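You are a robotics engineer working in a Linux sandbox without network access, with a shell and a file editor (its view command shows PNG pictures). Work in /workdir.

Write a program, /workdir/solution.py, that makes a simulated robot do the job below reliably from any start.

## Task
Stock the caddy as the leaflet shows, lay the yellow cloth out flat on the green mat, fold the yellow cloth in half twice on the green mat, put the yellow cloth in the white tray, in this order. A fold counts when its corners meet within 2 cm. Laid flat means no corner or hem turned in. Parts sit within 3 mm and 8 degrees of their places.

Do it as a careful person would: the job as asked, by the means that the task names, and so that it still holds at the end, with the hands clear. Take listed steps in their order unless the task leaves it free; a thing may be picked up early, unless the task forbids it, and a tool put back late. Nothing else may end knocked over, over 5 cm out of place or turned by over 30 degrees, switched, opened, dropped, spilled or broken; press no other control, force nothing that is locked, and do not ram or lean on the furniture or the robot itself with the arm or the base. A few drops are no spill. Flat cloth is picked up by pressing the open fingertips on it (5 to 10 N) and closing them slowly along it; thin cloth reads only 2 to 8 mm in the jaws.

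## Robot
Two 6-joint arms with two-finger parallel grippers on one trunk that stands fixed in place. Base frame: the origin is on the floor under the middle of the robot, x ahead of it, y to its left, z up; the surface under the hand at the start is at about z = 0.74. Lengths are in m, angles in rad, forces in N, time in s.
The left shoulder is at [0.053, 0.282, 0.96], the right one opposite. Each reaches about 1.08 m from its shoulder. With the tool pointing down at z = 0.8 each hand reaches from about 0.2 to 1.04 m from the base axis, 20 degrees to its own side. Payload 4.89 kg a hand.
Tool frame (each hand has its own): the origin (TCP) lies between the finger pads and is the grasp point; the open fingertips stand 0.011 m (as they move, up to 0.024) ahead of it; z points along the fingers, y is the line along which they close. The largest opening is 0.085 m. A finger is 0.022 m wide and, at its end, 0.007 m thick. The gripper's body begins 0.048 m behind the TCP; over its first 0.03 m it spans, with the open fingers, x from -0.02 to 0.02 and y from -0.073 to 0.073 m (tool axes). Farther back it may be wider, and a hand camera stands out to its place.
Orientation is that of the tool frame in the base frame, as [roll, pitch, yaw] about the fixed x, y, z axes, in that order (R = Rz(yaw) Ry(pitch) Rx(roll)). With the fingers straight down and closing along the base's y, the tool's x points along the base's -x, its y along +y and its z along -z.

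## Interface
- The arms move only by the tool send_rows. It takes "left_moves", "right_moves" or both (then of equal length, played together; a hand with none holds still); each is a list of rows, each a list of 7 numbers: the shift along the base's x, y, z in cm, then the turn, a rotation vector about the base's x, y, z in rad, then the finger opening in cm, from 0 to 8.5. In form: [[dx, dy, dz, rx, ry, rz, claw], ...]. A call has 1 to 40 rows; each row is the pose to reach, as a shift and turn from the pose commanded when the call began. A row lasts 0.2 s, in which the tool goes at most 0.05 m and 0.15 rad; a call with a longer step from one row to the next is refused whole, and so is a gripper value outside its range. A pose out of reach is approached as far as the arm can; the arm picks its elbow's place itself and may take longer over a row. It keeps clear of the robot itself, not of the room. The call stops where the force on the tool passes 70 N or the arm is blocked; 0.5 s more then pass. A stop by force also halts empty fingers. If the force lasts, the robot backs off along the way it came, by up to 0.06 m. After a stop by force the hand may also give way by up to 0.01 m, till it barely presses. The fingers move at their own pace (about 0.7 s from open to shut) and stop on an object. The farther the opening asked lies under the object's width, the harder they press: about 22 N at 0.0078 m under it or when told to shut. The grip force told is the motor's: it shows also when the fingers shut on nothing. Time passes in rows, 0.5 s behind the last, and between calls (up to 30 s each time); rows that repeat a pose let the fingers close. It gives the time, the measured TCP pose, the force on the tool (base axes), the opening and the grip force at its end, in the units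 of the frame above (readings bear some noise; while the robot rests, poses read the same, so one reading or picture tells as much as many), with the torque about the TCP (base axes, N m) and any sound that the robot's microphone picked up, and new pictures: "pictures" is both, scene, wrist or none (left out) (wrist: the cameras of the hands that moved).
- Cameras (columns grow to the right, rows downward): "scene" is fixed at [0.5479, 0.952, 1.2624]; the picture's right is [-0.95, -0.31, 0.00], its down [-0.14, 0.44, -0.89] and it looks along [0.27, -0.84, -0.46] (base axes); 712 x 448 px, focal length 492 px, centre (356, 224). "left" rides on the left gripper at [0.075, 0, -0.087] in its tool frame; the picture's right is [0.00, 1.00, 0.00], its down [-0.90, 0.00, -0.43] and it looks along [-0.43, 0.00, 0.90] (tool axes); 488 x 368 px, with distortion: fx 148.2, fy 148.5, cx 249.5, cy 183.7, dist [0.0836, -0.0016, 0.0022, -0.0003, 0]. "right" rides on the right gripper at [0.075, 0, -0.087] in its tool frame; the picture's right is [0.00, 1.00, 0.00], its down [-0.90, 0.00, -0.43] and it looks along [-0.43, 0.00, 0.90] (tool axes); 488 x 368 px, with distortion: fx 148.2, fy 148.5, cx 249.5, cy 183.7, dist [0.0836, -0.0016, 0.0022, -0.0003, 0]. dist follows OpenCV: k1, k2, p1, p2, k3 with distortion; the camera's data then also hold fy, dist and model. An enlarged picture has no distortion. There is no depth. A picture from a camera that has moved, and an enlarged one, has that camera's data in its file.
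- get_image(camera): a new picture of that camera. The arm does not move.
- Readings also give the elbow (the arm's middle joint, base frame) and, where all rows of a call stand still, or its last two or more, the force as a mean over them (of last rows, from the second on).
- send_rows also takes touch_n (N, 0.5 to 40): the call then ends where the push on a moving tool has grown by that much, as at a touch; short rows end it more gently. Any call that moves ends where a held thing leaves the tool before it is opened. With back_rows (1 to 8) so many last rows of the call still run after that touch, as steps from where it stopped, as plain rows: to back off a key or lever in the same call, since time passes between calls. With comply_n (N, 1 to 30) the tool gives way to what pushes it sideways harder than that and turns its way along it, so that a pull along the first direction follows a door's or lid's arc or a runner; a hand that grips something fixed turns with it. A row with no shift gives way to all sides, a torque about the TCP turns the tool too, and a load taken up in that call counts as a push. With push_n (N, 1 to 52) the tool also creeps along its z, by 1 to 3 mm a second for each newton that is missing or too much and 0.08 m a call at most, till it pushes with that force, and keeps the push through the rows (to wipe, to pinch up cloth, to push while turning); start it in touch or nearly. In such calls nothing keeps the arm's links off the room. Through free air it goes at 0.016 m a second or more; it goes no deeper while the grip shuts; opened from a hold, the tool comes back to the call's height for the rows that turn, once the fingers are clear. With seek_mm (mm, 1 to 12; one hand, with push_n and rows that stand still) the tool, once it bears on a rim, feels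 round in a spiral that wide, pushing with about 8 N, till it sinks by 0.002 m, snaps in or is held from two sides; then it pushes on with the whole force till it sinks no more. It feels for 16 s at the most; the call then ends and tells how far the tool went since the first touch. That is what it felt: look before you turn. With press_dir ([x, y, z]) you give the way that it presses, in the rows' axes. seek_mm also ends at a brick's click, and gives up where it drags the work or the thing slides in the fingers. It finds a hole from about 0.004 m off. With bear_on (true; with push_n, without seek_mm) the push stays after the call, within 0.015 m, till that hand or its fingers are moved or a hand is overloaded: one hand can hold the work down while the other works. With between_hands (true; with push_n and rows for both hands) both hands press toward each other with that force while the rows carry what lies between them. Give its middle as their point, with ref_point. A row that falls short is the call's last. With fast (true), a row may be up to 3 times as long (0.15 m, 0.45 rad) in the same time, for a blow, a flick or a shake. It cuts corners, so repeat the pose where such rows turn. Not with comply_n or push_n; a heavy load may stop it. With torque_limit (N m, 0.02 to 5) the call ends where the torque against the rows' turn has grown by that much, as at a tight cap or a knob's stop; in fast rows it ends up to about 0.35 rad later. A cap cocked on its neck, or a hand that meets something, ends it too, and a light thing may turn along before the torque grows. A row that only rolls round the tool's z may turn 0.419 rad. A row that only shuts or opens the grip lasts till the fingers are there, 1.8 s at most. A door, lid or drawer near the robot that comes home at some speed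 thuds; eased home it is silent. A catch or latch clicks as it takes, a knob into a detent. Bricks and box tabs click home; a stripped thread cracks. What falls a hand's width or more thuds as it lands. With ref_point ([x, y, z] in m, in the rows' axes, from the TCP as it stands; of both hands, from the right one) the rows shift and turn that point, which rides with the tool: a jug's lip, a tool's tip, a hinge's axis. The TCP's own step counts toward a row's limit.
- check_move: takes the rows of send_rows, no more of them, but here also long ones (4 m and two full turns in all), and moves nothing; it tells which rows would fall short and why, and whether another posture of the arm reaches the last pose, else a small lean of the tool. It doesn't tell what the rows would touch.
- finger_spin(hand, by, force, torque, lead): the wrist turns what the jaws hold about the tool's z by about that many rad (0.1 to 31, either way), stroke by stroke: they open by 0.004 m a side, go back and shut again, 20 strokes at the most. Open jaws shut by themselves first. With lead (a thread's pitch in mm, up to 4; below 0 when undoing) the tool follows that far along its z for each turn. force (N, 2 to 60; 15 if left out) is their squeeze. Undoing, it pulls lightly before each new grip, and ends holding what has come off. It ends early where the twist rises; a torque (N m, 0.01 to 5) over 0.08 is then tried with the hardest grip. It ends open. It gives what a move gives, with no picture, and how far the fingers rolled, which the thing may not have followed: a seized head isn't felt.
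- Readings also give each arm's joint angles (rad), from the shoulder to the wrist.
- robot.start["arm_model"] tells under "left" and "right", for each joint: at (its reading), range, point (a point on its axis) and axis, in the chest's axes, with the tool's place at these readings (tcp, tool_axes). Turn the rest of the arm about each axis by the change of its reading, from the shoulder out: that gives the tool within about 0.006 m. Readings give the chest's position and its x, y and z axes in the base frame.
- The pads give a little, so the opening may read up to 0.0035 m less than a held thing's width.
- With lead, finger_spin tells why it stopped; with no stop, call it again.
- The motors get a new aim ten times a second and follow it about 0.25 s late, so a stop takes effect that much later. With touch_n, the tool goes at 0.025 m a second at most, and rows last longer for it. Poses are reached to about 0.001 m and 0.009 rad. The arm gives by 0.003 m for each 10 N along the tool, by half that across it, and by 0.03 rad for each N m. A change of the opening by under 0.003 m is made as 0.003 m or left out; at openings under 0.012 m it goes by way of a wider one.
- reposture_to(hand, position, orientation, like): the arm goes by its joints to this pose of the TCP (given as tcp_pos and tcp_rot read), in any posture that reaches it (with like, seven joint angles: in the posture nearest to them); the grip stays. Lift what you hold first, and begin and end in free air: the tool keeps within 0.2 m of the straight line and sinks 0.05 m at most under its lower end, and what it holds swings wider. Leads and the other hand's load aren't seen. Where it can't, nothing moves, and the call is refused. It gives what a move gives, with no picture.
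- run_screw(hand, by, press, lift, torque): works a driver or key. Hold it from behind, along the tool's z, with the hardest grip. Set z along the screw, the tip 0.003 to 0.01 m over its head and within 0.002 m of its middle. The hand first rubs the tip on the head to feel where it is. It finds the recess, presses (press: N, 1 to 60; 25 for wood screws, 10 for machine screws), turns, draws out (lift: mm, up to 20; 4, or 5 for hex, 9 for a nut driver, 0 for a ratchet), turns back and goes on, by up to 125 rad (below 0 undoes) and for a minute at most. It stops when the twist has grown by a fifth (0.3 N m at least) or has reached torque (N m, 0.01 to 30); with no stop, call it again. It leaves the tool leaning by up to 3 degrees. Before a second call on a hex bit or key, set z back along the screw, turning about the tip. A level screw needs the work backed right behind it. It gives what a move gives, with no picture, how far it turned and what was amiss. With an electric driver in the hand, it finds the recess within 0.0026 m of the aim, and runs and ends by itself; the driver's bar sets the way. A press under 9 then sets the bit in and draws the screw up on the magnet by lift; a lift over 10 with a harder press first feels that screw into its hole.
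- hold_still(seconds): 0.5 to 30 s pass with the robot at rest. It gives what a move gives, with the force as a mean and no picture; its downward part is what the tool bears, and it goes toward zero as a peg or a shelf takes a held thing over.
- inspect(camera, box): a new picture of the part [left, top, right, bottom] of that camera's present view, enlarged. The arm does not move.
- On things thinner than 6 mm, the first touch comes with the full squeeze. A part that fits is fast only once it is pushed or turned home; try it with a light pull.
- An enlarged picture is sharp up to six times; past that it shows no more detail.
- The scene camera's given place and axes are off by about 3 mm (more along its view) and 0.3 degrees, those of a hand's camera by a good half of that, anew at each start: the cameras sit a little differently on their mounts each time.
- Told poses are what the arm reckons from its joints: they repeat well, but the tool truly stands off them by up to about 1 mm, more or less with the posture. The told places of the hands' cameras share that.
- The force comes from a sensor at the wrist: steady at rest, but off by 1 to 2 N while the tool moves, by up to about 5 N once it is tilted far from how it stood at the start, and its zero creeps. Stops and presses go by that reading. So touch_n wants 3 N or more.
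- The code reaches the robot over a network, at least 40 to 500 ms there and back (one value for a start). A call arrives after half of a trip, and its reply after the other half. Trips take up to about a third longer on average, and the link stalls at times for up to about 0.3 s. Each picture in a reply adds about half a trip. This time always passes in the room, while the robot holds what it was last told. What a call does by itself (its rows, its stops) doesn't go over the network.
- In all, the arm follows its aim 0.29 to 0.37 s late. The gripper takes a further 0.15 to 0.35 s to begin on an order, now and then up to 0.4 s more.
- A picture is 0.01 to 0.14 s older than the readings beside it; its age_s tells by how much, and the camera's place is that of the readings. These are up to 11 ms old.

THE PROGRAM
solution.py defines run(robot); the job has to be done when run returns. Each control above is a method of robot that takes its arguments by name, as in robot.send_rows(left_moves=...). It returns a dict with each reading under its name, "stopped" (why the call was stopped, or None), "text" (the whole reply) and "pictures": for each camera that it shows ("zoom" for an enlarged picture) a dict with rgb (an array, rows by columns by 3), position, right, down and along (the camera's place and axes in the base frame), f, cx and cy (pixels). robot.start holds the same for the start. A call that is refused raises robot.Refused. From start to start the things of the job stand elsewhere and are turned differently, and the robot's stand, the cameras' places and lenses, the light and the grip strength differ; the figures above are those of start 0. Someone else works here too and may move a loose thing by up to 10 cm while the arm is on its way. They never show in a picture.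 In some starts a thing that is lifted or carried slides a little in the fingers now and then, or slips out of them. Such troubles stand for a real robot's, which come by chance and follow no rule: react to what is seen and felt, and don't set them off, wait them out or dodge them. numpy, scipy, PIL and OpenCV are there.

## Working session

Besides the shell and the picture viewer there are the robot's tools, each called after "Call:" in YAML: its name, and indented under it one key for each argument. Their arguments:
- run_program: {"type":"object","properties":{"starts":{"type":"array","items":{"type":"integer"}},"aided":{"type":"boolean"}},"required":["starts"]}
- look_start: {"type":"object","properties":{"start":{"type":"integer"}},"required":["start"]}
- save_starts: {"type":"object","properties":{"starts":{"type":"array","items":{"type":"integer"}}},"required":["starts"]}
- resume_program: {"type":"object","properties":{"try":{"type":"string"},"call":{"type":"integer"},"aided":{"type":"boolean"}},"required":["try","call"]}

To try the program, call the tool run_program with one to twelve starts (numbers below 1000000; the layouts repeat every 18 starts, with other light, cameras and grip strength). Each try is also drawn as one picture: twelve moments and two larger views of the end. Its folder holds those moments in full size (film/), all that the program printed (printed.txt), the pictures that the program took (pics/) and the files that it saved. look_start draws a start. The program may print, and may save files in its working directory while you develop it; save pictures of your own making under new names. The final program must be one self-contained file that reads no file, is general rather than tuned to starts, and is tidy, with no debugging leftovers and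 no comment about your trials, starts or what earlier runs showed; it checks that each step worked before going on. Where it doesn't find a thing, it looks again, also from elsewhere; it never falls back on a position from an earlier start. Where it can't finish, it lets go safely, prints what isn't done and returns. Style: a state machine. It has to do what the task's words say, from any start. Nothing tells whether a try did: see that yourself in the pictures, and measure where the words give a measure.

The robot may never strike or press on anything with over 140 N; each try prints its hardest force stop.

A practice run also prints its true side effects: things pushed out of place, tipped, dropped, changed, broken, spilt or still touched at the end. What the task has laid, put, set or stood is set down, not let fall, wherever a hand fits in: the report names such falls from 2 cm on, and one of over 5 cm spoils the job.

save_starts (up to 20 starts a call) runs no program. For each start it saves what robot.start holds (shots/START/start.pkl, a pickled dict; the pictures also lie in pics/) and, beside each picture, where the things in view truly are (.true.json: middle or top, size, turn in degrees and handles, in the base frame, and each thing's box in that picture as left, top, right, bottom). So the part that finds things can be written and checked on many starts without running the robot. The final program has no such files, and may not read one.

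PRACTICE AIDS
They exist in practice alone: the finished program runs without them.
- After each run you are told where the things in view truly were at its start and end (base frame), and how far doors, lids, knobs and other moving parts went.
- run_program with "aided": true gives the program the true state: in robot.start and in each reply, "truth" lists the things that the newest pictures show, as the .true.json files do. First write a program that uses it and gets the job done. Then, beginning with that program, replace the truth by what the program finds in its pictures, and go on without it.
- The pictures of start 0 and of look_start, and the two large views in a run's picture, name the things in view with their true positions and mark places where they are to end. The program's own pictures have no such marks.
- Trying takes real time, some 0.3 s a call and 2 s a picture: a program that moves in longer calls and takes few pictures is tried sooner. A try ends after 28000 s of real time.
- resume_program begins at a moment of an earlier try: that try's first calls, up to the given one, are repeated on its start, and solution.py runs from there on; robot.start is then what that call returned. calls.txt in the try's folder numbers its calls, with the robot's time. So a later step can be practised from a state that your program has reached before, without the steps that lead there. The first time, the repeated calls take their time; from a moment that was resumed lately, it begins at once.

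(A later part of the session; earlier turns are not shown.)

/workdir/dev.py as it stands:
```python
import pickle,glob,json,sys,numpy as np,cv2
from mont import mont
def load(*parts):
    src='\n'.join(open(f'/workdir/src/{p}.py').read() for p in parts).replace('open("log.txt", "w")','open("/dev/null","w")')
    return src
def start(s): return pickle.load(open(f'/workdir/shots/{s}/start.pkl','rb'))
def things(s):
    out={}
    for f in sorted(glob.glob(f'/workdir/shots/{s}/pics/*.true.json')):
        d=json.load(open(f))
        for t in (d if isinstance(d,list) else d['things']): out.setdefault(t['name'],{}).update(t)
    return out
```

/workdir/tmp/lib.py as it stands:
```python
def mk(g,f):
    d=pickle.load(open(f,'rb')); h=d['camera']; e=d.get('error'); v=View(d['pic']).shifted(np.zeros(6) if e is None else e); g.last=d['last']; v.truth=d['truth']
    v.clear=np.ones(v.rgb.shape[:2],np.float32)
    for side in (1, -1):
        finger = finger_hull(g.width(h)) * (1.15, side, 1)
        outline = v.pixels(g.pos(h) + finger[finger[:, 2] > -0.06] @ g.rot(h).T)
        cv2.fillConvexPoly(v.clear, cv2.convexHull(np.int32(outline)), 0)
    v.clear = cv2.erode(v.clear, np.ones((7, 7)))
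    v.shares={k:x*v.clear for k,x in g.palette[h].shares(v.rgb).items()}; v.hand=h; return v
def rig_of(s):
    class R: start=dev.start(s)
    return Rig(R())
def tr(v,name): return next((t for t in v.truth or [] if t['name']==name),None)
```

Call:
run_program:
  starts: [61,63,65,66,67,68,71,72,73,74,77,78]
  aided: true

```text
start 61: the program ran to its end; ended at 427 s after 253 calls; force stops 0; side effects: none; picture: runs/052_start61/film.png
truly, at the start (base frame, m): air blower middle [0.815, 0.31, 0.802], turned -40.0 degrees; acetone dropper middle [0.798, 0.562, 0.785], turned 101.0 degrees; alcohol dropper middle [0.81, 0.221, 0.785], turned -75.0 degrees; swab tube middle [0.708, 0.237, 0.787], turned 93.0 degrees; inspection loupe middle [0.735, 0.331, 0.763], turned 83.0 degrees; lens tissue pack middle [0.808, 0.402, 0.771], turned 130.0 degrees; finger cot tub middle [0.704, 0.493, 0.765], turned 166.0 degrees; lens brush middle [0.803, 0.462, 0.786], turned -96.0 degrees; yellow cloth middle [0.773, -0.378, 0.759], its own corners [[0.745, -0.283, 0.741], [0.819, -0.326, 0.743], [0.809, -0.346, 0.771], [0.672, -0.433, 0.741]], 25% lying open; green mat top [0.87, -0.02, 0.742], turned -90.0 degrees; white tray top [1.007, -0.346, 0.744], turned -83.0 degrees
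truly, at the end (base frame, m): air blower middle [0.815, 0.31, 0.802], turned -40.0 degrees; acetone dropper middle [0.798, 0.562, 0.785], turned 101.0 degrees; alcohol dropper middle [0.789, 0.701, 0.785], turned -161.0 degrees; swab tube middle [0.7, 0.7, 0.787], turned 64.0 degrees; inspection loupe middle [0.735, 0.331, 0.763], turned 83.0 degrees; lens tissue pack middle [0.808, 0.402, 0.771], turned 130.0 degrees; finger cot tub middle [0.704, 0.493, 0.765], turned 166.0 degrees; lens brush middle [0.803, 0.462, 0.786], turned -96.0 degrees; yellow cloth middle [0.991, -0.329, 0.748], its own corners [[0.93, -0.249, 0.745], [0.932, -0.248, 0.746], [0.929, -0.248, 0.748], [0.927, -0.258, 0.75]], 26% lying open; green mat top [0.87, -0.02, 0.742], turned -90.0 degrees; white tray top [1.007, -0.346, 0.744], turned -83.0 degrees
truly, parts that move: brown mailer right inner wall turns from 90 (shut) to 0 (open) degrees: -0 at the start, -0 to -0 on the way, -0 at the end; brown mailer right wall top turns from 90 (shut) to 0 (open) degrees: -0 at the start, -0 to -0 on the way, -0 at the end; brown mailer right outer wall turns from 90 (shut) to 0 (open) degrees: -0 at the start, -0 to -0 on the way, -0 at the end; brown mailer right back ear turns from 90 (shut) to 0 (open) degrees: 0 at the start, 0 to 0 on the way, 0 at the end
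True

start 63: the program ran to its end; ended at 585 s after 339 calls; force stops 0; side effects: none; picture: runs/052_start63/film.png
truly, at the start (base frame, m): air blower middle [0.709, 0.272, 0.802], turned 57.0 degrees; acetone dropper middle [0.805, 0.45, 0.785], turned -109.0 degrees; alcohol dropper middle [0.752, 0.354, 0.785], turned 64.0 degrees; swab tube middle [0.7, 0.594, 0.787], turned 168.0 degrees; inspection loupe middle [0.832, 0.269, 0.763], turned 149.0 degrees; lens tissue pack middle [0.827, 0.598, 0.771], turned 101.0 degrees; finger cot tub middle [0.727, 0.415, 0.765], turned 109.0 degrees; lens brush middle [0.819, 0.521, 0.786], turned -87.0 degrees; yellow cloth middle [0.787, -0.271, 0.758], its own corners [[0.751, -0.176, 0.741], [0.821, -0.203, 0.743], [0.835, -0.226, 0.755], [0.692, -0.365, 0.741]], 26% lying open; green mat top [0.87, 0.03, 0.742], turned -90.0 degrees; white tray top [1.056, -0.307, 0.744], turned -88.0 degrees; cleaning caddy middle [0.94, 0.39, 0.754], turned -90.0 degrees
truly, at the end (base frame, m): air blower middle [0.697, 0.75, 0.802], turned 16.0 degrees; acetone dropper middle [0.805, 0.45, 0.785], turned -109.0 degrees; alcohol dropper middle [0.752, 0.354, 0.785], turned 64.0 degrees; swab tube middle [0.7, 0.594, 0.787], turned 168.0 degrees; inspection loupe middle [0.79, 0.751, 0.763], turned -169.0 degrees; lens tissue pack middle [0.827, 0.598, 0.771], turned 101.0 degrees; finger cot tub middle [0.727, 0.415, 0.765], turned 109.0 degrees; lens brush middle [0.819, 0.521, 0.786], turned -87.0 degrees; yellow cloth middle [0.852, 0.051, 0.747], its own corners [[0.91, 0.123, 0.745], [0.926, 0.123, 0.743], [0.918, 0.133, 0.746], [0.931, 0.097, 0.744]], 27% lying open; green mat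 top [0.87, 0.03, 0.742], turned -90.0 degrees; white tray top [1.056, -0.307, 0.744], turned -88.0 degrees
truly, parts that move: brown mailer right inner wall turns from 90 (shut) to 0 (open) degrees: -0 at the start, -0 to -0 on the way, -0 at the end; brown mailer right back ear turns from 90 (shut) to 0 (open) degrees: 0 at the start, 0 to 0 on the way, 0 at the end; brown mailer right lid wing turns from 90 (shut) to 0 (open) degrees: 0 at the start, 0 to 0 on the way, 0 at the end
third_corner: the third corner doesn't trail open
check_folds: the cloth doesn't lie as it should
False

start 65: the program ran to its end; ended at 434 s after 259 calls; force stops 0; side effects: none; picture: runs/052_start65/film.png
truly, at the start (base frame, m): air blower middle [0.764, 0.437, 0.802], turned 108.0 degrees; acetone dropper middle [0.629, 0.471, 0.785], turned 69.0 degrees; alcohol dropper middle [0.787, 0.182, 0.785], turned 60.0 degrees; swab tube middle [0.779, 0.236, 0.787], turned -88.0 degrees; inspection loupe middle [0.695, 0.23, 0.763], turned -20.0 degrees; lens tissue pack middle [0.693, 0.56, 0.771], turned 158.0 degrees; finger cot tub middle [0.676, 0.358, 0.765], turned 23.0 degrees; lens brush middle [0.747, 0.302, 0.786], turned -121.0 degrees; yellow cloth middle [0.703, -0.34, 0.759], its own corners [[0.666, -0.254, 0.741], [0.743, -0.28, 0.744], [0.758, -0.297, 0.752], [0.592, -0.385, 0.741]], 25% lying open; green mat top [0.82, -0.02, 0.742], turned -90.0 degrees; white tray top [0.976, -0.361, 0.744], turned -105.0 degrees
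truly, at the end (base frame, m): air blower middle [0.764, 0.437, 0.802], turned 108.0 degrees; acetone dropper middle [0.629, 0.471, 0.785], turned 69.0 degrees; alcohol dropper middle [0.74, 0.7, 0.785], turned 103.0 degrees; swab tube middle [0.649, 0.7, 0.787], turned -45.0 degrees; inspection loupe middle [0.829, 0.7, 0.763], turned -78.0 degrees; lens tissue pack middle [0.693, 0.56, 0.771], turned 158.0 degrees; finger cot tub middle [0.676, 0.358, 0.765], turned 23.0 degrees; lens brush middle [0.747, 0.302, 0.786], turned -121.0 degrees; yellow cloth middle [0.976, -0.342, 0.751], its own corners [[0.952, -0.244, 0.745], [0.958, -0.246, 0.752], [0.957, -0.245, 0.754], [0.955, -0.253, 0.754]], 23% lying open; green mat top [0.82, -0.02, 0.742], turned -90.0 degrees; white tray top [0.976, -0.361, 0.744], turned -105.0 degrees; cleaning caddy middle [0.89, 0.34, 0.754], turned -90.0 degrees
truly, parts that move: brown mailer right inner wall turns from 90 (shut) to 0 (open) degrees: -0 at the start, -0 to -0 on the way, -0 at the end; brown mailer right wall top turns from 90 (shut) to 0 (open) degrees: -0 at the start, -0 to -0 on the way, -0 at the end; brown mailer right outer wall turns from 90 (shut) to 0 (open) degrees: -0 at the start, -0 to -0 on the way, -0 at the end; brown mailer right back ear turns from 90 (shut) to 0 (open) degrees: 0 at the start, 0 to 0 on the way, 0 at the end
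True

start 66: the program ran to its end; ended at 410 s after 223 calls; force stops 0; side effects: none; picture: runs/052_start66/film.png
truly, at the start (base frame, m): air blower middle [0.679, 0.272, 0.802], turned 70.0 degrees; acetone dropper middle [0.778, 0.231, 0.785], turned -68.0 degrees; alcohol dropper middle [0.637, 0.196, 0.785], turned -85.0 degrees; swab tube middle [0.749, 0.386, 0.787], turned 45.0 degrees; inspection loupe middle [0.746, 0.445, 0.763], turned -90.0 degrees; lens tissue pack middle [0.773, 0.527, 0.771], turned -158.0 degrees; finger cot tub middle [0.688, 0.181, 0.765], turned 7.0 degrees; lens brush middle [0.686, 0.385, 0.786], turned -54.0 degrees; yellow cloth middle [0.72, -0.392, 0.758], its own corners [[0.67, -0.303, 0.747], [0.749, -0.299, 0.741], [0.777, -0.355, 0.747], [0.67, -0.495, 0.741]], 28% lying open; green mat top [0.82, -0.02, 0.742], turned -90.0 degrees; white tray top [0.992, -0.363, 0.744], turned -79.0 degrees; cleaning caddy middle [0.89, 0.34, 0.754], turned -90.0 degrees
truly, at the end (base frame, m): air blower middle [0.651, 0.701, 0.802], turned 155.0 degrees; acetone dropper middle [0.739, 0.7, 0.785], turned -98.0 degrees; alcohol dropper middle [0.829, 0.7, 0.785], turned -71.0 degrees; swab tube middle [0.749, 0.386, 0.787], turned 45.0 degrees; inspection loupe middle [0.746, 0.445, 0.763], turned -90.0 degrees; lens tissue pack middle [0.773, 0.527, 0.771], turned -158.0 degrees; finger cot tub middle [0.651, 0.799, 0.765], turned -76.0 degrees; lens brush middle [0.686, 0.385, 0.786], turned -54.0 degrees; yellow cloth middle [0.988, -0.369, 0.749], its own corners [[0.917, -0.302, 0.745], [0.917, -0.303, 0.747], [0.915, -0.297, 0.747], [0.914, -0.308, 0.756]], 26% lying open; green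 mat top [0.82, -0.02, 0.742], turned -90.0 degrees; white tray top [0.992, -0.363, 0.744], turned -79.0 degrees; cleaning caddy middle [0.89, 0.34, 0.754], turned -90.0 degrees
truly, parts that move: brown mailer right inner wall turns from 90 (shut) to 0 (open) degrees: -0 at the start, -0 to -0 on the way, -0 at the end; brown mailer right wall top turns from 90 (shut) to 0 (open) degrees: -0 at the start, -0 to -0 on the way, -0 at the end; brown mailer right outer wall turns from 90 (shut) to 0 (open) degrees: -0 at the start, -0 to -0 on the way, -0 at the end; brown mailer right back ear turns from 90 (shut) to 0 (open) degrees: 0 at the start, 0 to 0 on the way, 0 at the end
True

start 67: the program ran to its end; ended at 338 s after 211 calls; force stops 0; side effects: none; picture: runs/052_start67/film.png
truly, at the start (base frame, m): air blower middle [0.806, 0.394, 0.802], turned -130.0 degrees; acetone dropper middle [0.722, 0.611, 0.785], turned -41.0 degrees; alcohol dropper middle [0.688, 0.271, 0.785], turned -43.0 degrees; swab tube middle [0.787, 0.563, 0.787], turned -155.0 degrees; inspection loupe middle [0.791, 0.263, 0.763], turned -55.0 degrees; lens tissue pack middle [0.879, 0.571, 0.771], turned 177.0 degrees; finger cot tub middle [0.716, 0.395, 0.765], turned -154.0 degrees; lens brush middle [0.817, 0.481, 0.786], turned -117.0 degrees; yellow cloth middle [0.781, -0.27, 0.76], its own corners [[0.754, -0.182, 0.741], [0.827, -0.222, 0.742], [0.833, -0.233, 0.752], [0.67, -0.313, 0.741]], 24% lying open; green mat top [0.87, 0.03, 0.742], turned -90.0 degrees; white tray top [1.002, -0.316, 0.744], turned -107.0 degrees
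truly, at the end (base frame, m): air blower middle [0.806, 0.394, 0.802], turned -130.0 degrees; acetone dropper middle [0.722, 0.611, 0.785], turned -41.0 degrees; alcohol dropper middle [0.699, 0.75, 0.785], turned -72.0 degrees; swab tube middle [0.787, 0.563, 0.787], turned -155.0 degrees; inspection loupe middle [0.79, 0.75, 0.763], turned 31.0 degrees; lens tissue pack middle [0.879, 0.571, 0.771], turned 177.0 degrees; finger cot tub middle [0.716, 0.395, 0.765], turned -154.0 degrees; lens brush middle [0.817, 0.481, 0.786], turned -117.0 degrees; yellow cloth middle [0.854, 0.051, 0.746], its own corners [[0.937, 0.12, 0.745], [0.909, 0.12, 0.744], [0.911, 0.118, 0.743], [0.935, 0.122, 0.746]], 28% lying open; green mat top [0.87, 0.03, 0.742], turned -90.0 degrees; white tray top [1.002, -0.316, 0.744], turned -107.0 degrees
truly, parts that move: brown mailer right inner wall turns from 90 (shut) to 0 (open) degrees: -0 at the start, -0 to -0 on the way, -0 at the end; brown mailer right back ear turns from 90 (shut) to 0 (open) degrees: 0 at the start, 0 to 0 on the way, 0 at the end; brown mailer right lid wing turns from 90 (shut) to 0 (open) degrees: 0 at the start, 0 to 0 on the way, 0 at the end
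check_folds: the cloth doesn't lie as it should
False

start 68: the program ran to its end; ended at 483 s after 254 calls; force stops 0; side effects: none; picture: runs/052_start68/film.png
truly, at the start (base frame, m): air blower middle [0.647, 0.483, 0.802], turned -121.0 degrees; acetone dropper middle [0.803, 0.476, 0.785], turned 111.0 degrees; alcohol dropper middle [0.703, 0.154, 0.785], turned 174.0 degrees; swab tube middle [0.786, 0.225, 0.787], turned -109.0 degrees; inspection loupe middle [0.64, 0.284, 0.763], turned -9.0 degrees; lens tissue pack middle [0.684, 0.221, 0.771], turned 13.0 degrees; finger cot tub middle [0.731, 0.372, 0.765], turned -57.0 degrees; lens brush middle [0.642, 0.35, 0.786], turned -96.0 degrees; yellow cloth middle [0.713, -0.432, 0.759], its own corners [[0.677, -0.341, 0.752], [0.752, -0.339, 0.741], [0.762, -0.392, 0.765], [0.614, -0.478, 0.741]], 28% lying open; green mat top [0.82, -0.07, 0.742], turned -90.0 degrees; white tray top [0.988, -0.386, 0.744], turned -69.0 degrees; cleaning caddy middle [0.89, 0.29, 0.754], turned -90.0 degrees
truly, at the end (base frame, m): air blower middle [0.647, 0.483, 0.802], turned -121.0 degrees; acetone dropper middle [0.803, 0.476, 0.785], turned 111.0 degrees; alcohol dropper middle [0.739, 0.65, 0.785], turned -115.0 degrees; swab tube middle [0.649, 0.65, 0.787], turned -122.0 degrees; inspection loupe middle [0.64, 0.284, 0.763], turned -9.0 degrees; lens tissue pack middle [0.829, 0.651, 0.771], turned 69.0 degrees; finger cot tub middle [0.731, 0.372, 0.765], turned -57.0 degrees; lens brush middle [0.642, 0.35, 0.786], turned -96.0 degrees; yellow cloth middle [0.981, -0.372, 0.748], its own corners [[0.903, -0.308, 0.745], [0.906, -0.308, 0.747], [0.901, -0.311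, 0.747], [0.904, -0.315, 0.749]], 25% lying open; green mat top [0.82, -0.07, 0.742], turned -90.0 degrees; white tray top [0.988, -0.386, 0.744], turned -69.0 degrees; cleaning caddy middle [0.89, 0.29, 0.754], turned -90.0 degrees
truly, parts that move: brown mailer right inner wall turns from 90 (shut) to 0 (open) degrees: -0 at the start, -0 to -0 on the way, -0 at the end; brown mailer right wall top turns from 90 (shut) to 0 (open) degrees: -0 at the start, -0 to -0 on the way, -0 at the end; brown mailer right outer wall turns from 90 (shut) to 0 (open) degrees: -0 at the start, -0 to -0 on the way, -0 at the end; brown mailer right back ear turns from 90 (shut) to 0 (open) degrees: 0 at the start, 0 to 0 on the way, 0 at the end
True

start 71: the program ran to its end; ended at 421 s after 223 calls; force stops 1, the hardest at 70 N; side effects: optics cloth is still touched; picture: runs/052_start71/film.png
truly, at the start (base frame, m): air blower middle [0.676, 0.33, 0.802], turned -2.0 degrees; acetone dropper middle [0.728, 0.593, 0.785], turned 71.0 degrees; alcohol dropper middle [0.741, 0.317, 0.785], turned -140.0 degrees; swab tube middle [0.792, 0.563, 0.787], turned 125.0 degrees; inspection loupe middle [0.762, 0.238, 0.763], turned 16.0 degrees; lens tissue pack middle [0.768, 0.439, 0.771], turned 40.0 degrees; finger cot tub middle [0.659, 0.476, 0.765], turned -86.0 degrees; lens brush middle [0.698, 0.403, 0.786], turned -71.0 degrees; yellow cloth middle [0.727, -0.405, 0.759], its own corners [[0.695, -0.316, 0.745], [0.756, -0.347, 0.741], [0.781, -0.371, 0.757], [0.64, -0.485, 0.741]], 26% lying open; green mat top [0.82, -0.02, 0.742], turned -90.0 degrees; white tray top [0.947, -0.345, 0.744], turned -77.0 degrees; white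 tray middle [0.947, -0.345, 0.752], turned -77.0 degrees; cleaning caddy middle [0.89, 0.34, 0.754], turned -90.0 degrees
truly, at the end (base frame, m): air blower middle [0.676, 0.33, 0.802], turned -2.0 degrees; acetone dropper middle [0.728, 0.593, 0.785], turned 71.0 degrees; alcohol dropper middle [0.741, 0.317, 0.785], turned -140.0 degrees; swab tube middle [0.792, 0.563, 0.787], turned 125.0 degrees; inspection loupe middle [0.651, 0.701, 0.763], turned 88.0 degrees; lens tissue pack middle [0.768, 0.439, 0.771], turned 40.0 degrees; finger cot tub middle [0.659, 0.476, 0.765], turned -86.0 degrees; lens brush middle [0.698, 0.403, 0.786], turned -71.0 degrees; yellow cloth middle [0.942, -0.33, 0.761], its own corners [[0.873, -0.272, 0.745], [0.876, -0.273, 0.747], [0.857, -0.274, 0.745], [0.877, -0.294, 0.816]], 26% lying open; green mat top [0.82, -0.02, 0.742], turned -90.0 degrees; white tray top [0.947, -0.345, 0.744], turned -77.0 degrees; white tray middle [0.947, -0.345, 0.752], turned -77.0 degrees; cleaning caddy middle [0.89, 0.34, 0.754], turned -90.0 degrees
truly, parts that move: brown mailer right inner wall turns from 90 (shut) to 0 (open) degrees: -0 at the start, -0 to -0 on the way, -0 at the end; brown mailer right wall top turns from 90 (shut) to 0 (open) degrees: -0 at the start, -0 to -0 on the way, -0 at the end; brown mailer right outer wall turns from 90 (shut) to 0 (open) degrees: -0 at the start, -0 to -0 on the way, -0 at the end; brown mailer right back ear turns from 90 (shut) to 0 (open) degrees: 0 at the start, 0 to 0 on the way, 0 at the end
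even_corners: the cloth slipped from the right hand
False

start 72: the program ran to its end; ended at 455 s after 234 calls; force stops 0; side effects: none; picture: runs/052_start72/film.png
truly, at the start (base frame, m): air blower middle [0.714, 0.305, 0.802], turned -87.0 degrees; acetone dropper middle [0.736, 0.206, 0.785], turned 82.0 degrees; alcohol dropper middle [0.827, 0.185, 0.785], turned 103.0 degrees; swab tube middle [0.786, 0.275, 0.787], turned 131.0 degrees; inspection loupe middle [0.674, 0.237, 0.763], turned -80.0 degrees; lens tissue pack middle [0.709, 0.521, 0.771], turned 114.0 degrees; finger cot tub middle [0.777, 0.381, 0.765], turned -3.0 degrees; lens brush middle [0.696, 0.436, 0.786], turned -100.0 degrees; yellow cloth middle [0.731, -0.386, 0.759], its own corners [[0.697, -0.3, 0.741], [0.743, -0.351, 0.741], [0.735, -0.356, 0.778], [0.627, -0.472, 0.741]], 29% lying open; green mat top [0.82, -0.02, 0.742], turned -90.0 degrees; white tray top [0.999, -0.338, 0.744], turned -70.0 degrees; white tray middle [0.999, -0.338, 0.752], turned -70.0 degrees
truly, at the end (base frame, m): air blower middle [0.714, 0.305, 0.802], turned -87.0 degrees; acetone dropper middle [0.739, 0.701, 0.785], turned 125.0 degrees; alcohol dropper middle [0.83, 0.701, 0.785], turned 133.0 degrees; swab tube middle [0.649, 0.701, 0.787], turned -157.0 degrees; inspection loupe middle [0.651, 0.801, 0.763], turned -137.0 degrees; lens tissue pack middle [0.709, 0.521, 0.771], turned 114.0 degrees; finger cot tub middle [0.777, 0.381, 0.765], turned -3.0 degrees; lens brush middle [0.696, 0.436, 0.786], turned -100.0 degrees; yellow cloth middle [0.983, -0.32, 0.752], its own corners [[0.896, -0.265, 0.745], [0.899, -0.265, 0.747], [0.899, -0.263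, 0.748], [0.902, -0.278, 0.752]], 23% lying open; green mat top [0.82, -0.02, 0.742], turned -90.0 degrees; white tray top [0.999, -0.338, 0.744], turned -70.0 degrees; cleaning caddy middle [0.89, 0.34, 0.754], turned -90.0 degrees
truly, parts that move: brown mailer right inner wall turns from 90 (shut) to 0 (open) degrees: -0 at the start, -0 to -0 on the way, -0 at the end; brown mailer right wall top turns from 90 (shut) to 0 (open) degrees: -0 at the start, -0 to -0 on the way, -0 at the end; brown mailer right outer wall turns from 90 (shut) to 0 (open) degrees: -0 at the start, -0 to -0 on the way, -0 at the end; brown mailer right back ear turns from 90 (shut) to 0 (open) degrees: 0 at the start, 0 to 0 on the way, 0 at the end
True

start 73: the program ran to its end; ended at 528 s after 252 calls; force stops 0; side effects: none; picture: runs/052_start73/film.png
truly, at the start (base frame, m): air blower middle [0.829, 0.534, 0.802], turned 78.0 degrees; acetone dropper middle [0.76, 0.582, 0.785], turned 126.0 degrees; alcohol dropper middle [0.748, 0.435, 0.785], turned -114.0 degrees; swab tube middle [0.816, 0.217, 0.787], turned 15.0 degrees; inspection loupe middle [0.782, 0.289, 0.763], turned -80.0 degrees; lens tissue pack middle [0.706, 0.213, 0.771], turned -151.0 degrees; finger cot tub middle [0.784, 0.362, 0.765], turned 28.0 degrees; lens brush middle [0.805, 0.416, 0.786], turned -81.0 degrees; yellow cloth middle [0.774, -0.375, 0.757], its own corners [[0.737, -0.29, 0.75], [0.803, -0.334, 0.741], [0.824, -0.336, 0.752], [0.682, -0.425, 0.741]], 24% lying open; green mat top [0.87, -0.02, 0.742], turned -90.0 degrees; white tray top [1.061, -0.327, 0.744], turned -83.0 degrees
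truly, at the end (base frame, m): air blower middle [0.829, 0.534, 0.802], turned 78.0 degrees; acetone dropper middle [0.76, 0.582, 0.785], turned 126.0 degrees; alcohol dropper middle [0.748, 0.435, 0.785], turned -114.0 degrees; swab tube middle [0.7, 0.7, 0.787], turned 59.0 degrees; inspection loupe middle [0.88, 0.7, 0.763], turned -166.0 degrees; lens tissue pack middle [0.788, 0.701, 0.771], turned 180.0 degrees; finger cot tub middle [0.784, 0.362, 0.765], turned 28.0 degrees; lens brush middle [0.805, 0.416, 0.786], turned -81.0 degrees; yellow cloth middle [1.019, -0.338, 0.75], its own corners [[0.95, -0.26, 0.745], [0.95, -0.27, 0.747], [0.948, -0.265, 0.748], [0.95, -0.273, 0.75]], 25% lying open; green mat top [0.87, -0.02, 0.742], turned -90.0 degrees; white tray top [1.024, -0.334, 0.744], turned -83.0 degrees
truly, parts that move: brown mailer right inner wall turns from 90 (shut) to 0 (open) degrees: -0 at the start, -0 to -0 on the way, -0 at the end; brown mailer right wall top turns from 90 (shut) to 0 (open) degrees: -0 at the start, -0 to -0 on the way, -0 at the end; brown mailer right outer wall turns from 90 (shut) to 0 (open) degrees: -0 at the start, -0 to -0 on the way, -0 at the end; brown mailer right back ear turns from 90 (shut) to 0 (open) degrees: 0 at the start, 0 to 0 on the way, 0 at the end
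True

start 74: the program ran to its end; ended at 309 s after 173 calls; force stops 0; side effects: none; picture: runs/052_start74/film.png
truly, at the start (base frame, m): air blower middle [0.675, 0.298, 0.802], turned 11.0 degrees; acetone dropper middle [0.912, 0.545, 0.785], turned -122.0 degrees; alcohol dropper middle [0.726, 0.484, 0.785], turned 168.0 degrees; swab tube middle [0.782, 0.422, 0.787], turned -135.0 degrees; inspection loupe middle [0.601, 0.021, 0.763], turned 76.0 degrees; lens tissue pack middle [0.716, 0.566, 0.771], turned 134.0 degrees; finger cot tub middle [0.784, 0.277, 0.765], turned -65.0 degrees; lens brush middle [0.658, 0.426, 0.786], turned -96.0 degrees; yellow cloth middle [0.73, -0.333, 0.757], its own corners [[0.696, -0.244, 0.741], [0.782, -0.28, 0.742], [0.783, -0.289, 0.746], [0.622, -0.39, 0.741]], 26% lying open; green mat top [0.82, -0.02, 0.742], turned -90.0 degrees; white tray top [1.053, -0.322, 0.744], turned -55.0 degrees; cleaning caddy middle [0.89, 0.34, 0.754], turned -90.0 degrees
truly, at the end (base frame, m): air blower middle [0.675, 0.298, 0.802], turned 11.0 degrees; acetone dropper middle [0.912, 0.545, 0.785], turned -122.0 degrees; alcohol dropper middle [0.726, 0.484, 0.785], turned 168.0 degrees; swab tube middle [0.782, 0.422, 0.787], turned -135.0 degrees; inspection loupe middle [0.74, 0.701, 0.763], turned 6.0 degrees; lens tissue pack middle [0.716, 0.566, 0.771], turned 134.0 degrees; finger cot tub middle [0.65, 0.701, 0.765], turned -38.0 degrees; lens brush middle [0.658, 0.426, 0.786], turned -96.0 degrees; yellow cloth middle [0.713, 0.0, 0.741], its own corners [[0.862, 0.069, 0.743], [0.857, 0.066, 0.751], [0.58, 0.07, 0.715], [0.59, 0.065, 0.712]], 50% lying open; green mat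 top [0.82, -0.02, 0.742], turned -90.0 degrees; white tray top [1.053, -0.322, 0.744], turned -55.0 degrees
truly, parts that move: brown mailer right inner wall turns from 90 (shut) to 0 (open) degrees: -0 at the start, -0 to -0 on the way, -0 at the end; brown mailer right wall top turns from 90 (shut) to 0 (open) degrees: -0 at the start, -0 to -0 on the way, -0 at the end; brown mailer right outer wall turns from 90 (shut) to 0 (open) degrees: -0 at the start, -0 to -0 on the way, -0 at the end; brown mailer right back ear turns from 90 (shut) to 0 (open) degrees: 0 at the start, 0 to 0 on the way, 0 at the end
fold_twice: the cloth doesn't lie as it should
False

start 77: the program ran to its end; ended at 410 s after 253 calls; force stops 0; side effects: none; picture: runs/052_start77/film.png
truly, at the start (base frame, m): air blower middle [0.781, 0.209, 0.802], turned -16.0 degrees; acetone dropper middle [0.707, 0.46, 0.785], turned -130.0 degrees; alcohol dropper middle [0.695, 0.191, 0.785], turned 140.0 degrees; swab tube middle [0.823, 0.289, 0.787], turned 0.0 degrees; inspection loupe middle [0.771, 0.308, 0.763], turned -100.0 degrees; lens tissue pack middle [0.785, 0.409, 0.771], turned 47.0 degrees; finger cot tub middle [0.786, 0.14, 0.765], turned -67.0 degrees; lens brush middle [0.689, 0.284, 0.786], turned -109.0 degrees; yellow cloth middle [0.771, -0.395, 0.758], its own corners [[0.725, -0.301, 0.741], [0.796, -0.323, 0.744], [0.807, -0.346, 0.767], [0.696, -0.52, 0.741]], 31% lying open; green mat top [0.87, -0.07, 0.742], turned -90.0 degrees; white tray top [1.092, -0.367, 0.744], turned -68.0 degrees
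truly, at the end (base frame, m): air blower middle [0.698, 0.651, 0.802], turned -73.0 degrees; acetone dropper middle [0.707, 0.46, 0.785], turned -130.0 degrees; alcohol dropper middle [0.79, 0.651, 0.785], turned -162.0 degrees; swab tube middle [0.823, 0.289, 0.787], turned 0.0 degrees; inspection loupe middle [0.771, 0.308, 0.763], turned -100.0 degrees; lens tissue pack middle [0.785, 0.409, 0.771], turned 47.0 degrees; finger cot tub middle [0.881, 0.651, 0.765], turned 16.0 degrees; lens brush middle [0.689, 0.284, 0.786], turned -109.0 degrees; yellow cloth middle [1.035, -0.378, 0.749], its own corners [[0.951, -0.322, 0.745], [0.954, -0.322, 0.747], [0.951, -0.323, 0.748], [0.952, -0.332, 0.751]], 25% lying open; green mat top [0.87, -0.07, 0.742], turned -90.0 degrees; white tray top [1.057, -0.38, 0.744], turned -67.0 degrees
truly, parts that move: brown mailer right inner wall turns from 90 (shut) to 0 (open) degrees: -0 at the start, -0 to -0 on the way, -0 at the end; brown mailer right wall top turns from 90 (shut) to 0 (open) degrees: -0 at the start, -0 to -0 on the way, -0 at the end; brown mailer right front ear turns from 90 (shut) to 0 (open) degrees: -0 at the start, -0 to -0 on the way, -0 at the end; brown mailer right outer wall turns from 90 (shut) to 0 (open) degrees: -0 at the start, -0 to -0 on the way, -0 at the end; brown mailer right back ear turns from 90 (shut) to 0 (open) degrees: 0 at the start, 0 to 0 on the way, 0 at the end
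True

start 78: the program ran to its end; ended at 480 s after 268 calls; force stops 0; side effects: none; picture: runs/052_start78/film.png
truly, at the start (base frame, m): air blower middle [0.932, 0.526, 0.802], turned -87.0 degrees; acetone dropper middle [0.836, 0.424, 0.785], turned 69.0 degrees; alcohol dropper middle [0.761, 0.556, 0.785], turned -146.0 degrees; swab tube middle [0.687, 0.313, 0.787], turned -136.0 degrees; inspection loupe middle [0.747, 0.28, 0.763], turned 89.0 degrees; lens tissue pack middle [0.83, 0.284, 0.771], turned -103.0 degrees; finger cot tub middle [0.745, 0.198, 0.765], turned -87.0 degrees; lens brush middle [0.691, 0.266, 0.786], turned -101.0 degrees; yellow cloth middle [0.766, -0.376, 0.757], its own corners [[0.73, -0.285, 0.746], [0.806, -0.333, 0.743], [0.811, -0.349, 0.77], [0.663, -0.429, 0.741]], 30% lying open; green mat top [0.87, -0.02, 0.742], turned -90.0 degrees; white tray top [1.028, -0.371, 0.744], turned -73.0 degrees
truly, at the end (base frame, m): air blower middle [0.932, 0.526, 0.802], turned -87.0 degrees; acetone dropper middle [0.836, 0.424, 0.785], turned 69.0 degrees; alcohol dropper middle [0.761, 0.556, 0.785], turned -146.0 degrees; swab tube middle [0.687, 0.313, 0.787], turned -136.0 degrees; inspection loupe middle [0.7, 0.801, 0.763], turned 117.0 degrees; lens tissue pack middle [0.79, 0.7, 0.771], turned -119.0 degrees; finger cot tub middle [0.88, 0.701, 0.765], turned -171.0 degrees; lens brush middle [0.7, 0.7, 0.786], turned -157.0 degrees; yellow cloth middle [1.015, -0.354, 0.749], its own corners [[0.945, -0.287, 0.745], [0.945, -0.287, 0.746], [0.941, -0.288, 0.748], [0.943, -0.294, 0.758]], 26% lying open; green mat top [0.87, -0.02, 0.742], turned -90.0 degrees; white tray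 top [1.026, -0.374, 0.744], turned -74.0 degrees
truly, parts that move: brown mailer right inner wall turns from 90 (shut) to 0 (open) degrees: -0 at the start, -0 to -0 on the way, -0 at the end; brown mailer right wall top turns from 90 (shut) to 0 (open) degrees: -0 at the start, -0 to -0 on the way, -0 at the end; brown mailer right outer wall turns from 90 (shut) to 0 (open) degrees: -0 at the start, -0 to -0 on the way, -0 at the end; brown mailer right back ear turns from 90 (shut) to 0 (open) degrees: 0 at the start, 0 to 0 on the way, 0 at the end
True
```

```bash
cd /workdir; for s in 61 63 65 66 67 68 71 72 73 74 77 78; do echo "== $s"; grep -E '^(FAIL|EVEN|DRAG|RES (even|fold2|fold1)|SHORT)' runs/052_start$s/log.txt | sed -E 's/\[\[.*//; s/Sheet\(.*\) //' | tr '\n' ';' | cut -c1-700; echo; done; python3 tmp/top2.py 052 even | cut -c1-150
```

```text
== 61
RES fold1 [4, 5, 292, 295, 297, 300] ;RES fold2 [2, 6, 6, 10, 14, 14] ;SHORT [array([0.0079, 0.0003]), array([-0.,  0.])];RES even [2, 2, 3, 10, 11, 12] ;EVEN 0.0 0.0136;DRAG [ 0.9487 -0.3057  0.7489] [0.0003 0.0106];RES even [2, 2, 3, 11, 12, 13] ;EVEN 0.0 0.0136;DRAG [ 0.9483 -0.2966  0.7487] [0.0007 0.0106];RES even [2, 3, 4, 10, 11, 12] ;EVEN 0.0 0.0131;

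== 63
FAIL third_corner the third corner doesn't trail open;RES fold1 [15, 36, 279, 294, 295, 310] ;RES fold2 [13, 13, 16, 26, 33, 38] ;FAIL check_folds the cloth doesn't lie as it should;

== 65
RES fold1 [4, 28, 274, 277, 294, 297] ;RES fold2 [4, 5, 6, 7, 7, 8] ;SHORT [array([0.0059, 0.    ]), array([0., 0.])];RES even [3, 8, 8, 8, 9, 13] ;EVEN 0.0107 0.0116;DRAG [ 0.9613 -0.3028  0.7489] [0.0034 0.0079];RES even [2, 7, 8, 8, 9, 13] ;EVEN 0.0107 0.0116;DRAG [ 0.9643 -0.2966  0.7489] [0.0037 0.0078];RES even [2, 8, 8, 9, 10, 13] ;EVEN 0.0119 0.0111;

== 66
RES fold1 [1, 11, 284, 285, 292, 293] ;RES fold2 [3, 12, 13, 14, 14, 16] ;SHORT [array([0.0035, 0.0001]), array([0., 0.])];RES even [2, 6, 6, 11, 13, 14] ;EVEN 0.0 0.0112;DRAG [ 0.9412 -0.3326  0.7547] [-0.0006  0.0082];RES even [2, 6, 6, 11, 13, 14] ;EVEN 0.0 0.0112;DRAG [ 0.9413 -0.3327  0.754 ] [-0.0006  0.0082];RES even [2, 6, 6, 11, 13, 14] ;EVEN 0.0 0.0117;

== 67
RES fold1 [2, 6, 287, 289, 291, 293] ;RES fold2 [3, 3, 25, 26, 26, 28] ;FAIL check_folds the cloth doesn't lie as it should;

== 68
RES fold1 [3, 9, 292, 294, 295, 297] ;RES fold2 [1, 4, 4, 5, 7, 8] ;SHORT [array([0., 0.]), array([-0.0001,  0.003 ])];RES even [3, 4, 5, 7, 9, 10] ;EVEN 0.0047 0.0116;DRAG [ 0.9343 -0.3537  0.7488] [-0.0019  0.0084];RES even [3, 4, 5, 6, 8, 8] ;EVEN 0.0035 0.0111;DRAG [ 0.9317 -0.3455  0.7488] [-0.0015  0.008 ];RES even [4, 4, 5, 6, 8, 8] ;EVEN 0.0047 0.0106;

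== 71
RES fold1 [3, 8, 287, 289, 295, 297] ;RES fold2 [2, 4, 11, 12, 13, 14] ;SHORT [array([0., 0.]), array([-0.,  0.])];RES even [5, 8, 10, 12, 13, 14] ;EVEN 0.0 0.0097;DRAG [ 0.8943 -0.3028  0.7496] [-0.0013  0.0066];RES even [4, 8, 10, 11, 13, 14] ;EVEN 0.0 0.0104;DRAG [ 0.8924 -0.2978  0.748 ] [-0.0012  0.0073];FAIL even_corners the cloth slipped from the right hand;

== 72
RES fold1 [4, 5, 291, 294, 294, 297] ;RES fold2 [3, 7, 8, 8, 9, 9] ;SHORT [array([0.0038, 0.0001]), array([-0.,  0.])];RES even [1, 4, 5, 15, 16, 16] ;EVEN 0.0052 0.0211;DRAG [ 0.9454 -0.3262  0.7479] [-0.0077  0.0164];RES even [1, 4, 5, 14, 15, 15] ;EVEN 0.0047 0.0201;DRAG [ 0.9382 -0.3091  0.7486] [-0.0063  0.0159];RES even [2, 4, 5, 14, 16, 16] ;EVEN 0.0047 0.0186;

== 73
RES fold1 [4, 5, 289, 292, 292, 295] ;RES fold2 [4, 4, 4, 5, 6, 6] ;SHORT [array([0., 0.]), array([-0.,  0.])];RES even [4, 5, 6, 8, 10, 14] ;EVEN 0.0003 0.0134;DRAG [ 0.9761 -0.296   0.7545] [-0.0002  0.0104];RES even [4, 5, 6, 8, 10, 14] ;EVEN 0.0025 0.0134;DRAG [ 0.9773 -0.2968  0.7547] [-0.0002  0.0104];RES even [4, 5, 6, 8, 10, 14] ;EVEN 0.0008 0.0134;

== 74
RES fold1 [10, 12, 270, 274, 279, 283] ;FAIL fold_twice the cloth doesn't lie as it should;

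== 77
RES fold1 [5, 8, 289, 293, 293, 297] ;RES fold2 [2, 4, 5, 5, 6, 7] ;SHORT [array([0., 0.]), array([-0.,  0.])];RES even [3, 4, 4, 10, 12, 12] ;EVEN 0.0 0.0141;DRAG [ 0.9875 -0.368   0.749 ] [-0.004   0.0103];RES even [3, 3, 4, 10, 12, 12] ;EVEN 0.0 0.0126;DRAG [ 0.9834 -0.3586  0.749 ] [-0.0029  0.0092];RES even [3, 3, 4, 10, 11, 12] ;EVEN 0.0 0.0109;

== 78
RES fold1 [3, 6, 287, 289, 292, 293] ;RES fold2 [4, 8, 8, 9, 10, 12] ;SHORT [array([0.0047, 0.0002]), array([-0.,  0.])];RES even [2, 5, 6, 13, 13, 14] ;EVEN 0.0 0.0129;DRAG [ 0.9697 -0.3273  0.7522] [-0.0014  0.0098];RES even [2, 5, 6, 12, 12, 13] ;EVEN 0.0 0.0112;DRAG [ 0.9687 -0.3215  0.7509] [-0.0009  0.0082];RES even [1, 5, 5, 12, 14, 15] ;EVEN 0.0 0.0102;

052_61/z240   12 u [ 1  0  1 11] v [4 6 3 2] -> 12 0 | u 10:0.128 20:0.012 34:0.012 | v 
052_61/z246   12 u [ 1  0  1 11] v [3 5 2 2] -> 13 0 | u 10:0.133 20:0.012 34:0.011 | v 
052_61/z252   11 u [ 2  1  1 11] v [3 5 2 2] -> 13 0 | u 9:0.168 19:0.015 24:0.011 30:0.011 34:0.015 | v 
052_65/z246   12 u [ 4  3  4 12] v [0 7 6 9] -> 11 10 | u 8:0.116 | v 4:0.158 9:0.070
052_65/z252   12 u [ 4  3  4 11] v [0 6 5 8] -> 11 11 | u 8:0.110 | v 4:0.157 9:0.075
052_65/z258   13 u [ 5  4  3 11] v [1 7 5 8] -> 11 11 | u 7:0.114 12:0.016 | v 4:0.157 9:0.077
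052_66/z210   14 u [ 3  4 -2  9] v [4 4 2 1] -> 11 0 | u 10:0.140 | v 
052_66/z216   14 u [ 3  4 -2  9] v [4 4 2 1] -> 11 0 | u 10:0.133 | v 
052_66/z222   14 u [ 3  4 -2  9] v [4 4 2 1] -> 11 0 | u 10:0.130 | v 
052_68/z241    9 u [ 3  4  6 12] v [6 8 4 6] -> 11 2 | u 7:0.106 | v 3:0.034
052_68/z247    8 u [ 4  5  6 11] v [6 9 4 6] -> 10 2 | u 7:0.100 | v 3:0.033
052_68/z253    8 u [ 4  4  6 11] v [5 8 3 5] -> 10 4 | u 6:0.138 | v 3:0.038
052_71/z212   14 u [ 4  4  6 12] v [ 9  1 12  1] -> 9 0 | u 8:0.082 14:0.011 18:0.013 | v 
052_71/z218   14 u [ 5  4  5 12] v [ 9  1 12  0] -> 9 0 | u 7:0.089 18:0.011 25:0.012 | v 
052_72/z221   16 u [ 6  7  6 21] v [ 8 11 11 12] -> 20 5 | u 3:0.039 17:0.085 | v 4:0.051
052_72/z227   15 u [ 6  6  5 19] v [ 6  9  9 10] -> 19 4 | u 3:0.031 16:0.103 | v 3:0.041
052_72/z233   15 u [ 5  6  4 19] v [ 6  9  9 10] -> 19 4 | u 4:0.050 15:0.116 33:0.010 | v 3:0.042
052_73/z239   13 u [ 1 11  6 14] v [1 2 0 2] -> 13 0 | u 4:0.133 11:0.099 | v 2:0.020 5:0.011
052_73/z245   13 u [ 1 11  6 14] v [ 1  2 -1  2] -> 13 0 | u 4:0.126 11:0.099 | v 2:0.023 5:0.013
052_73/z251   13 u [ 1 11  6 14] v [1 2 0 2] -> 13 0 | u 4:0.132 11:0.103 | v 3:0.019
052_77/z240   11 u [ 2  2  3 11] v [5 8 4 3] -> 13 0 | u 10:0.119 | v 
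052_77/z246   11 u [ 2  1  2 12] v [4 6 3 3] -> 12 0 | u 9:0.115 34:0.011 37:0.012 | v 
052_77/z252   11 u [ 1  2  2 11] v [4 7 4 3] -> 10 0 | u 8:0.107 19:0.011 33:0.014 | v 
052_78/z255   14 u [ 5  4  1 14] v [5 5 1 2] -> 12 3 | u 10:0.111 21:0.012 35:0.017 | v 2:0.020
052_78/z261   13 u [ 5  4  2 14] v [4 5 1 2] -> 10 0 | u 9:0.149 20:0.015 35:0.011 | v 2:0.018 31:0.010 35:0.010
052_78/z267   14 u [ 6  6  7 13] v [4 4 0 2] -> 10 0 | u 9:0.257 20:0.020 26:0.010 37:0.010 | v 2:0.018
```

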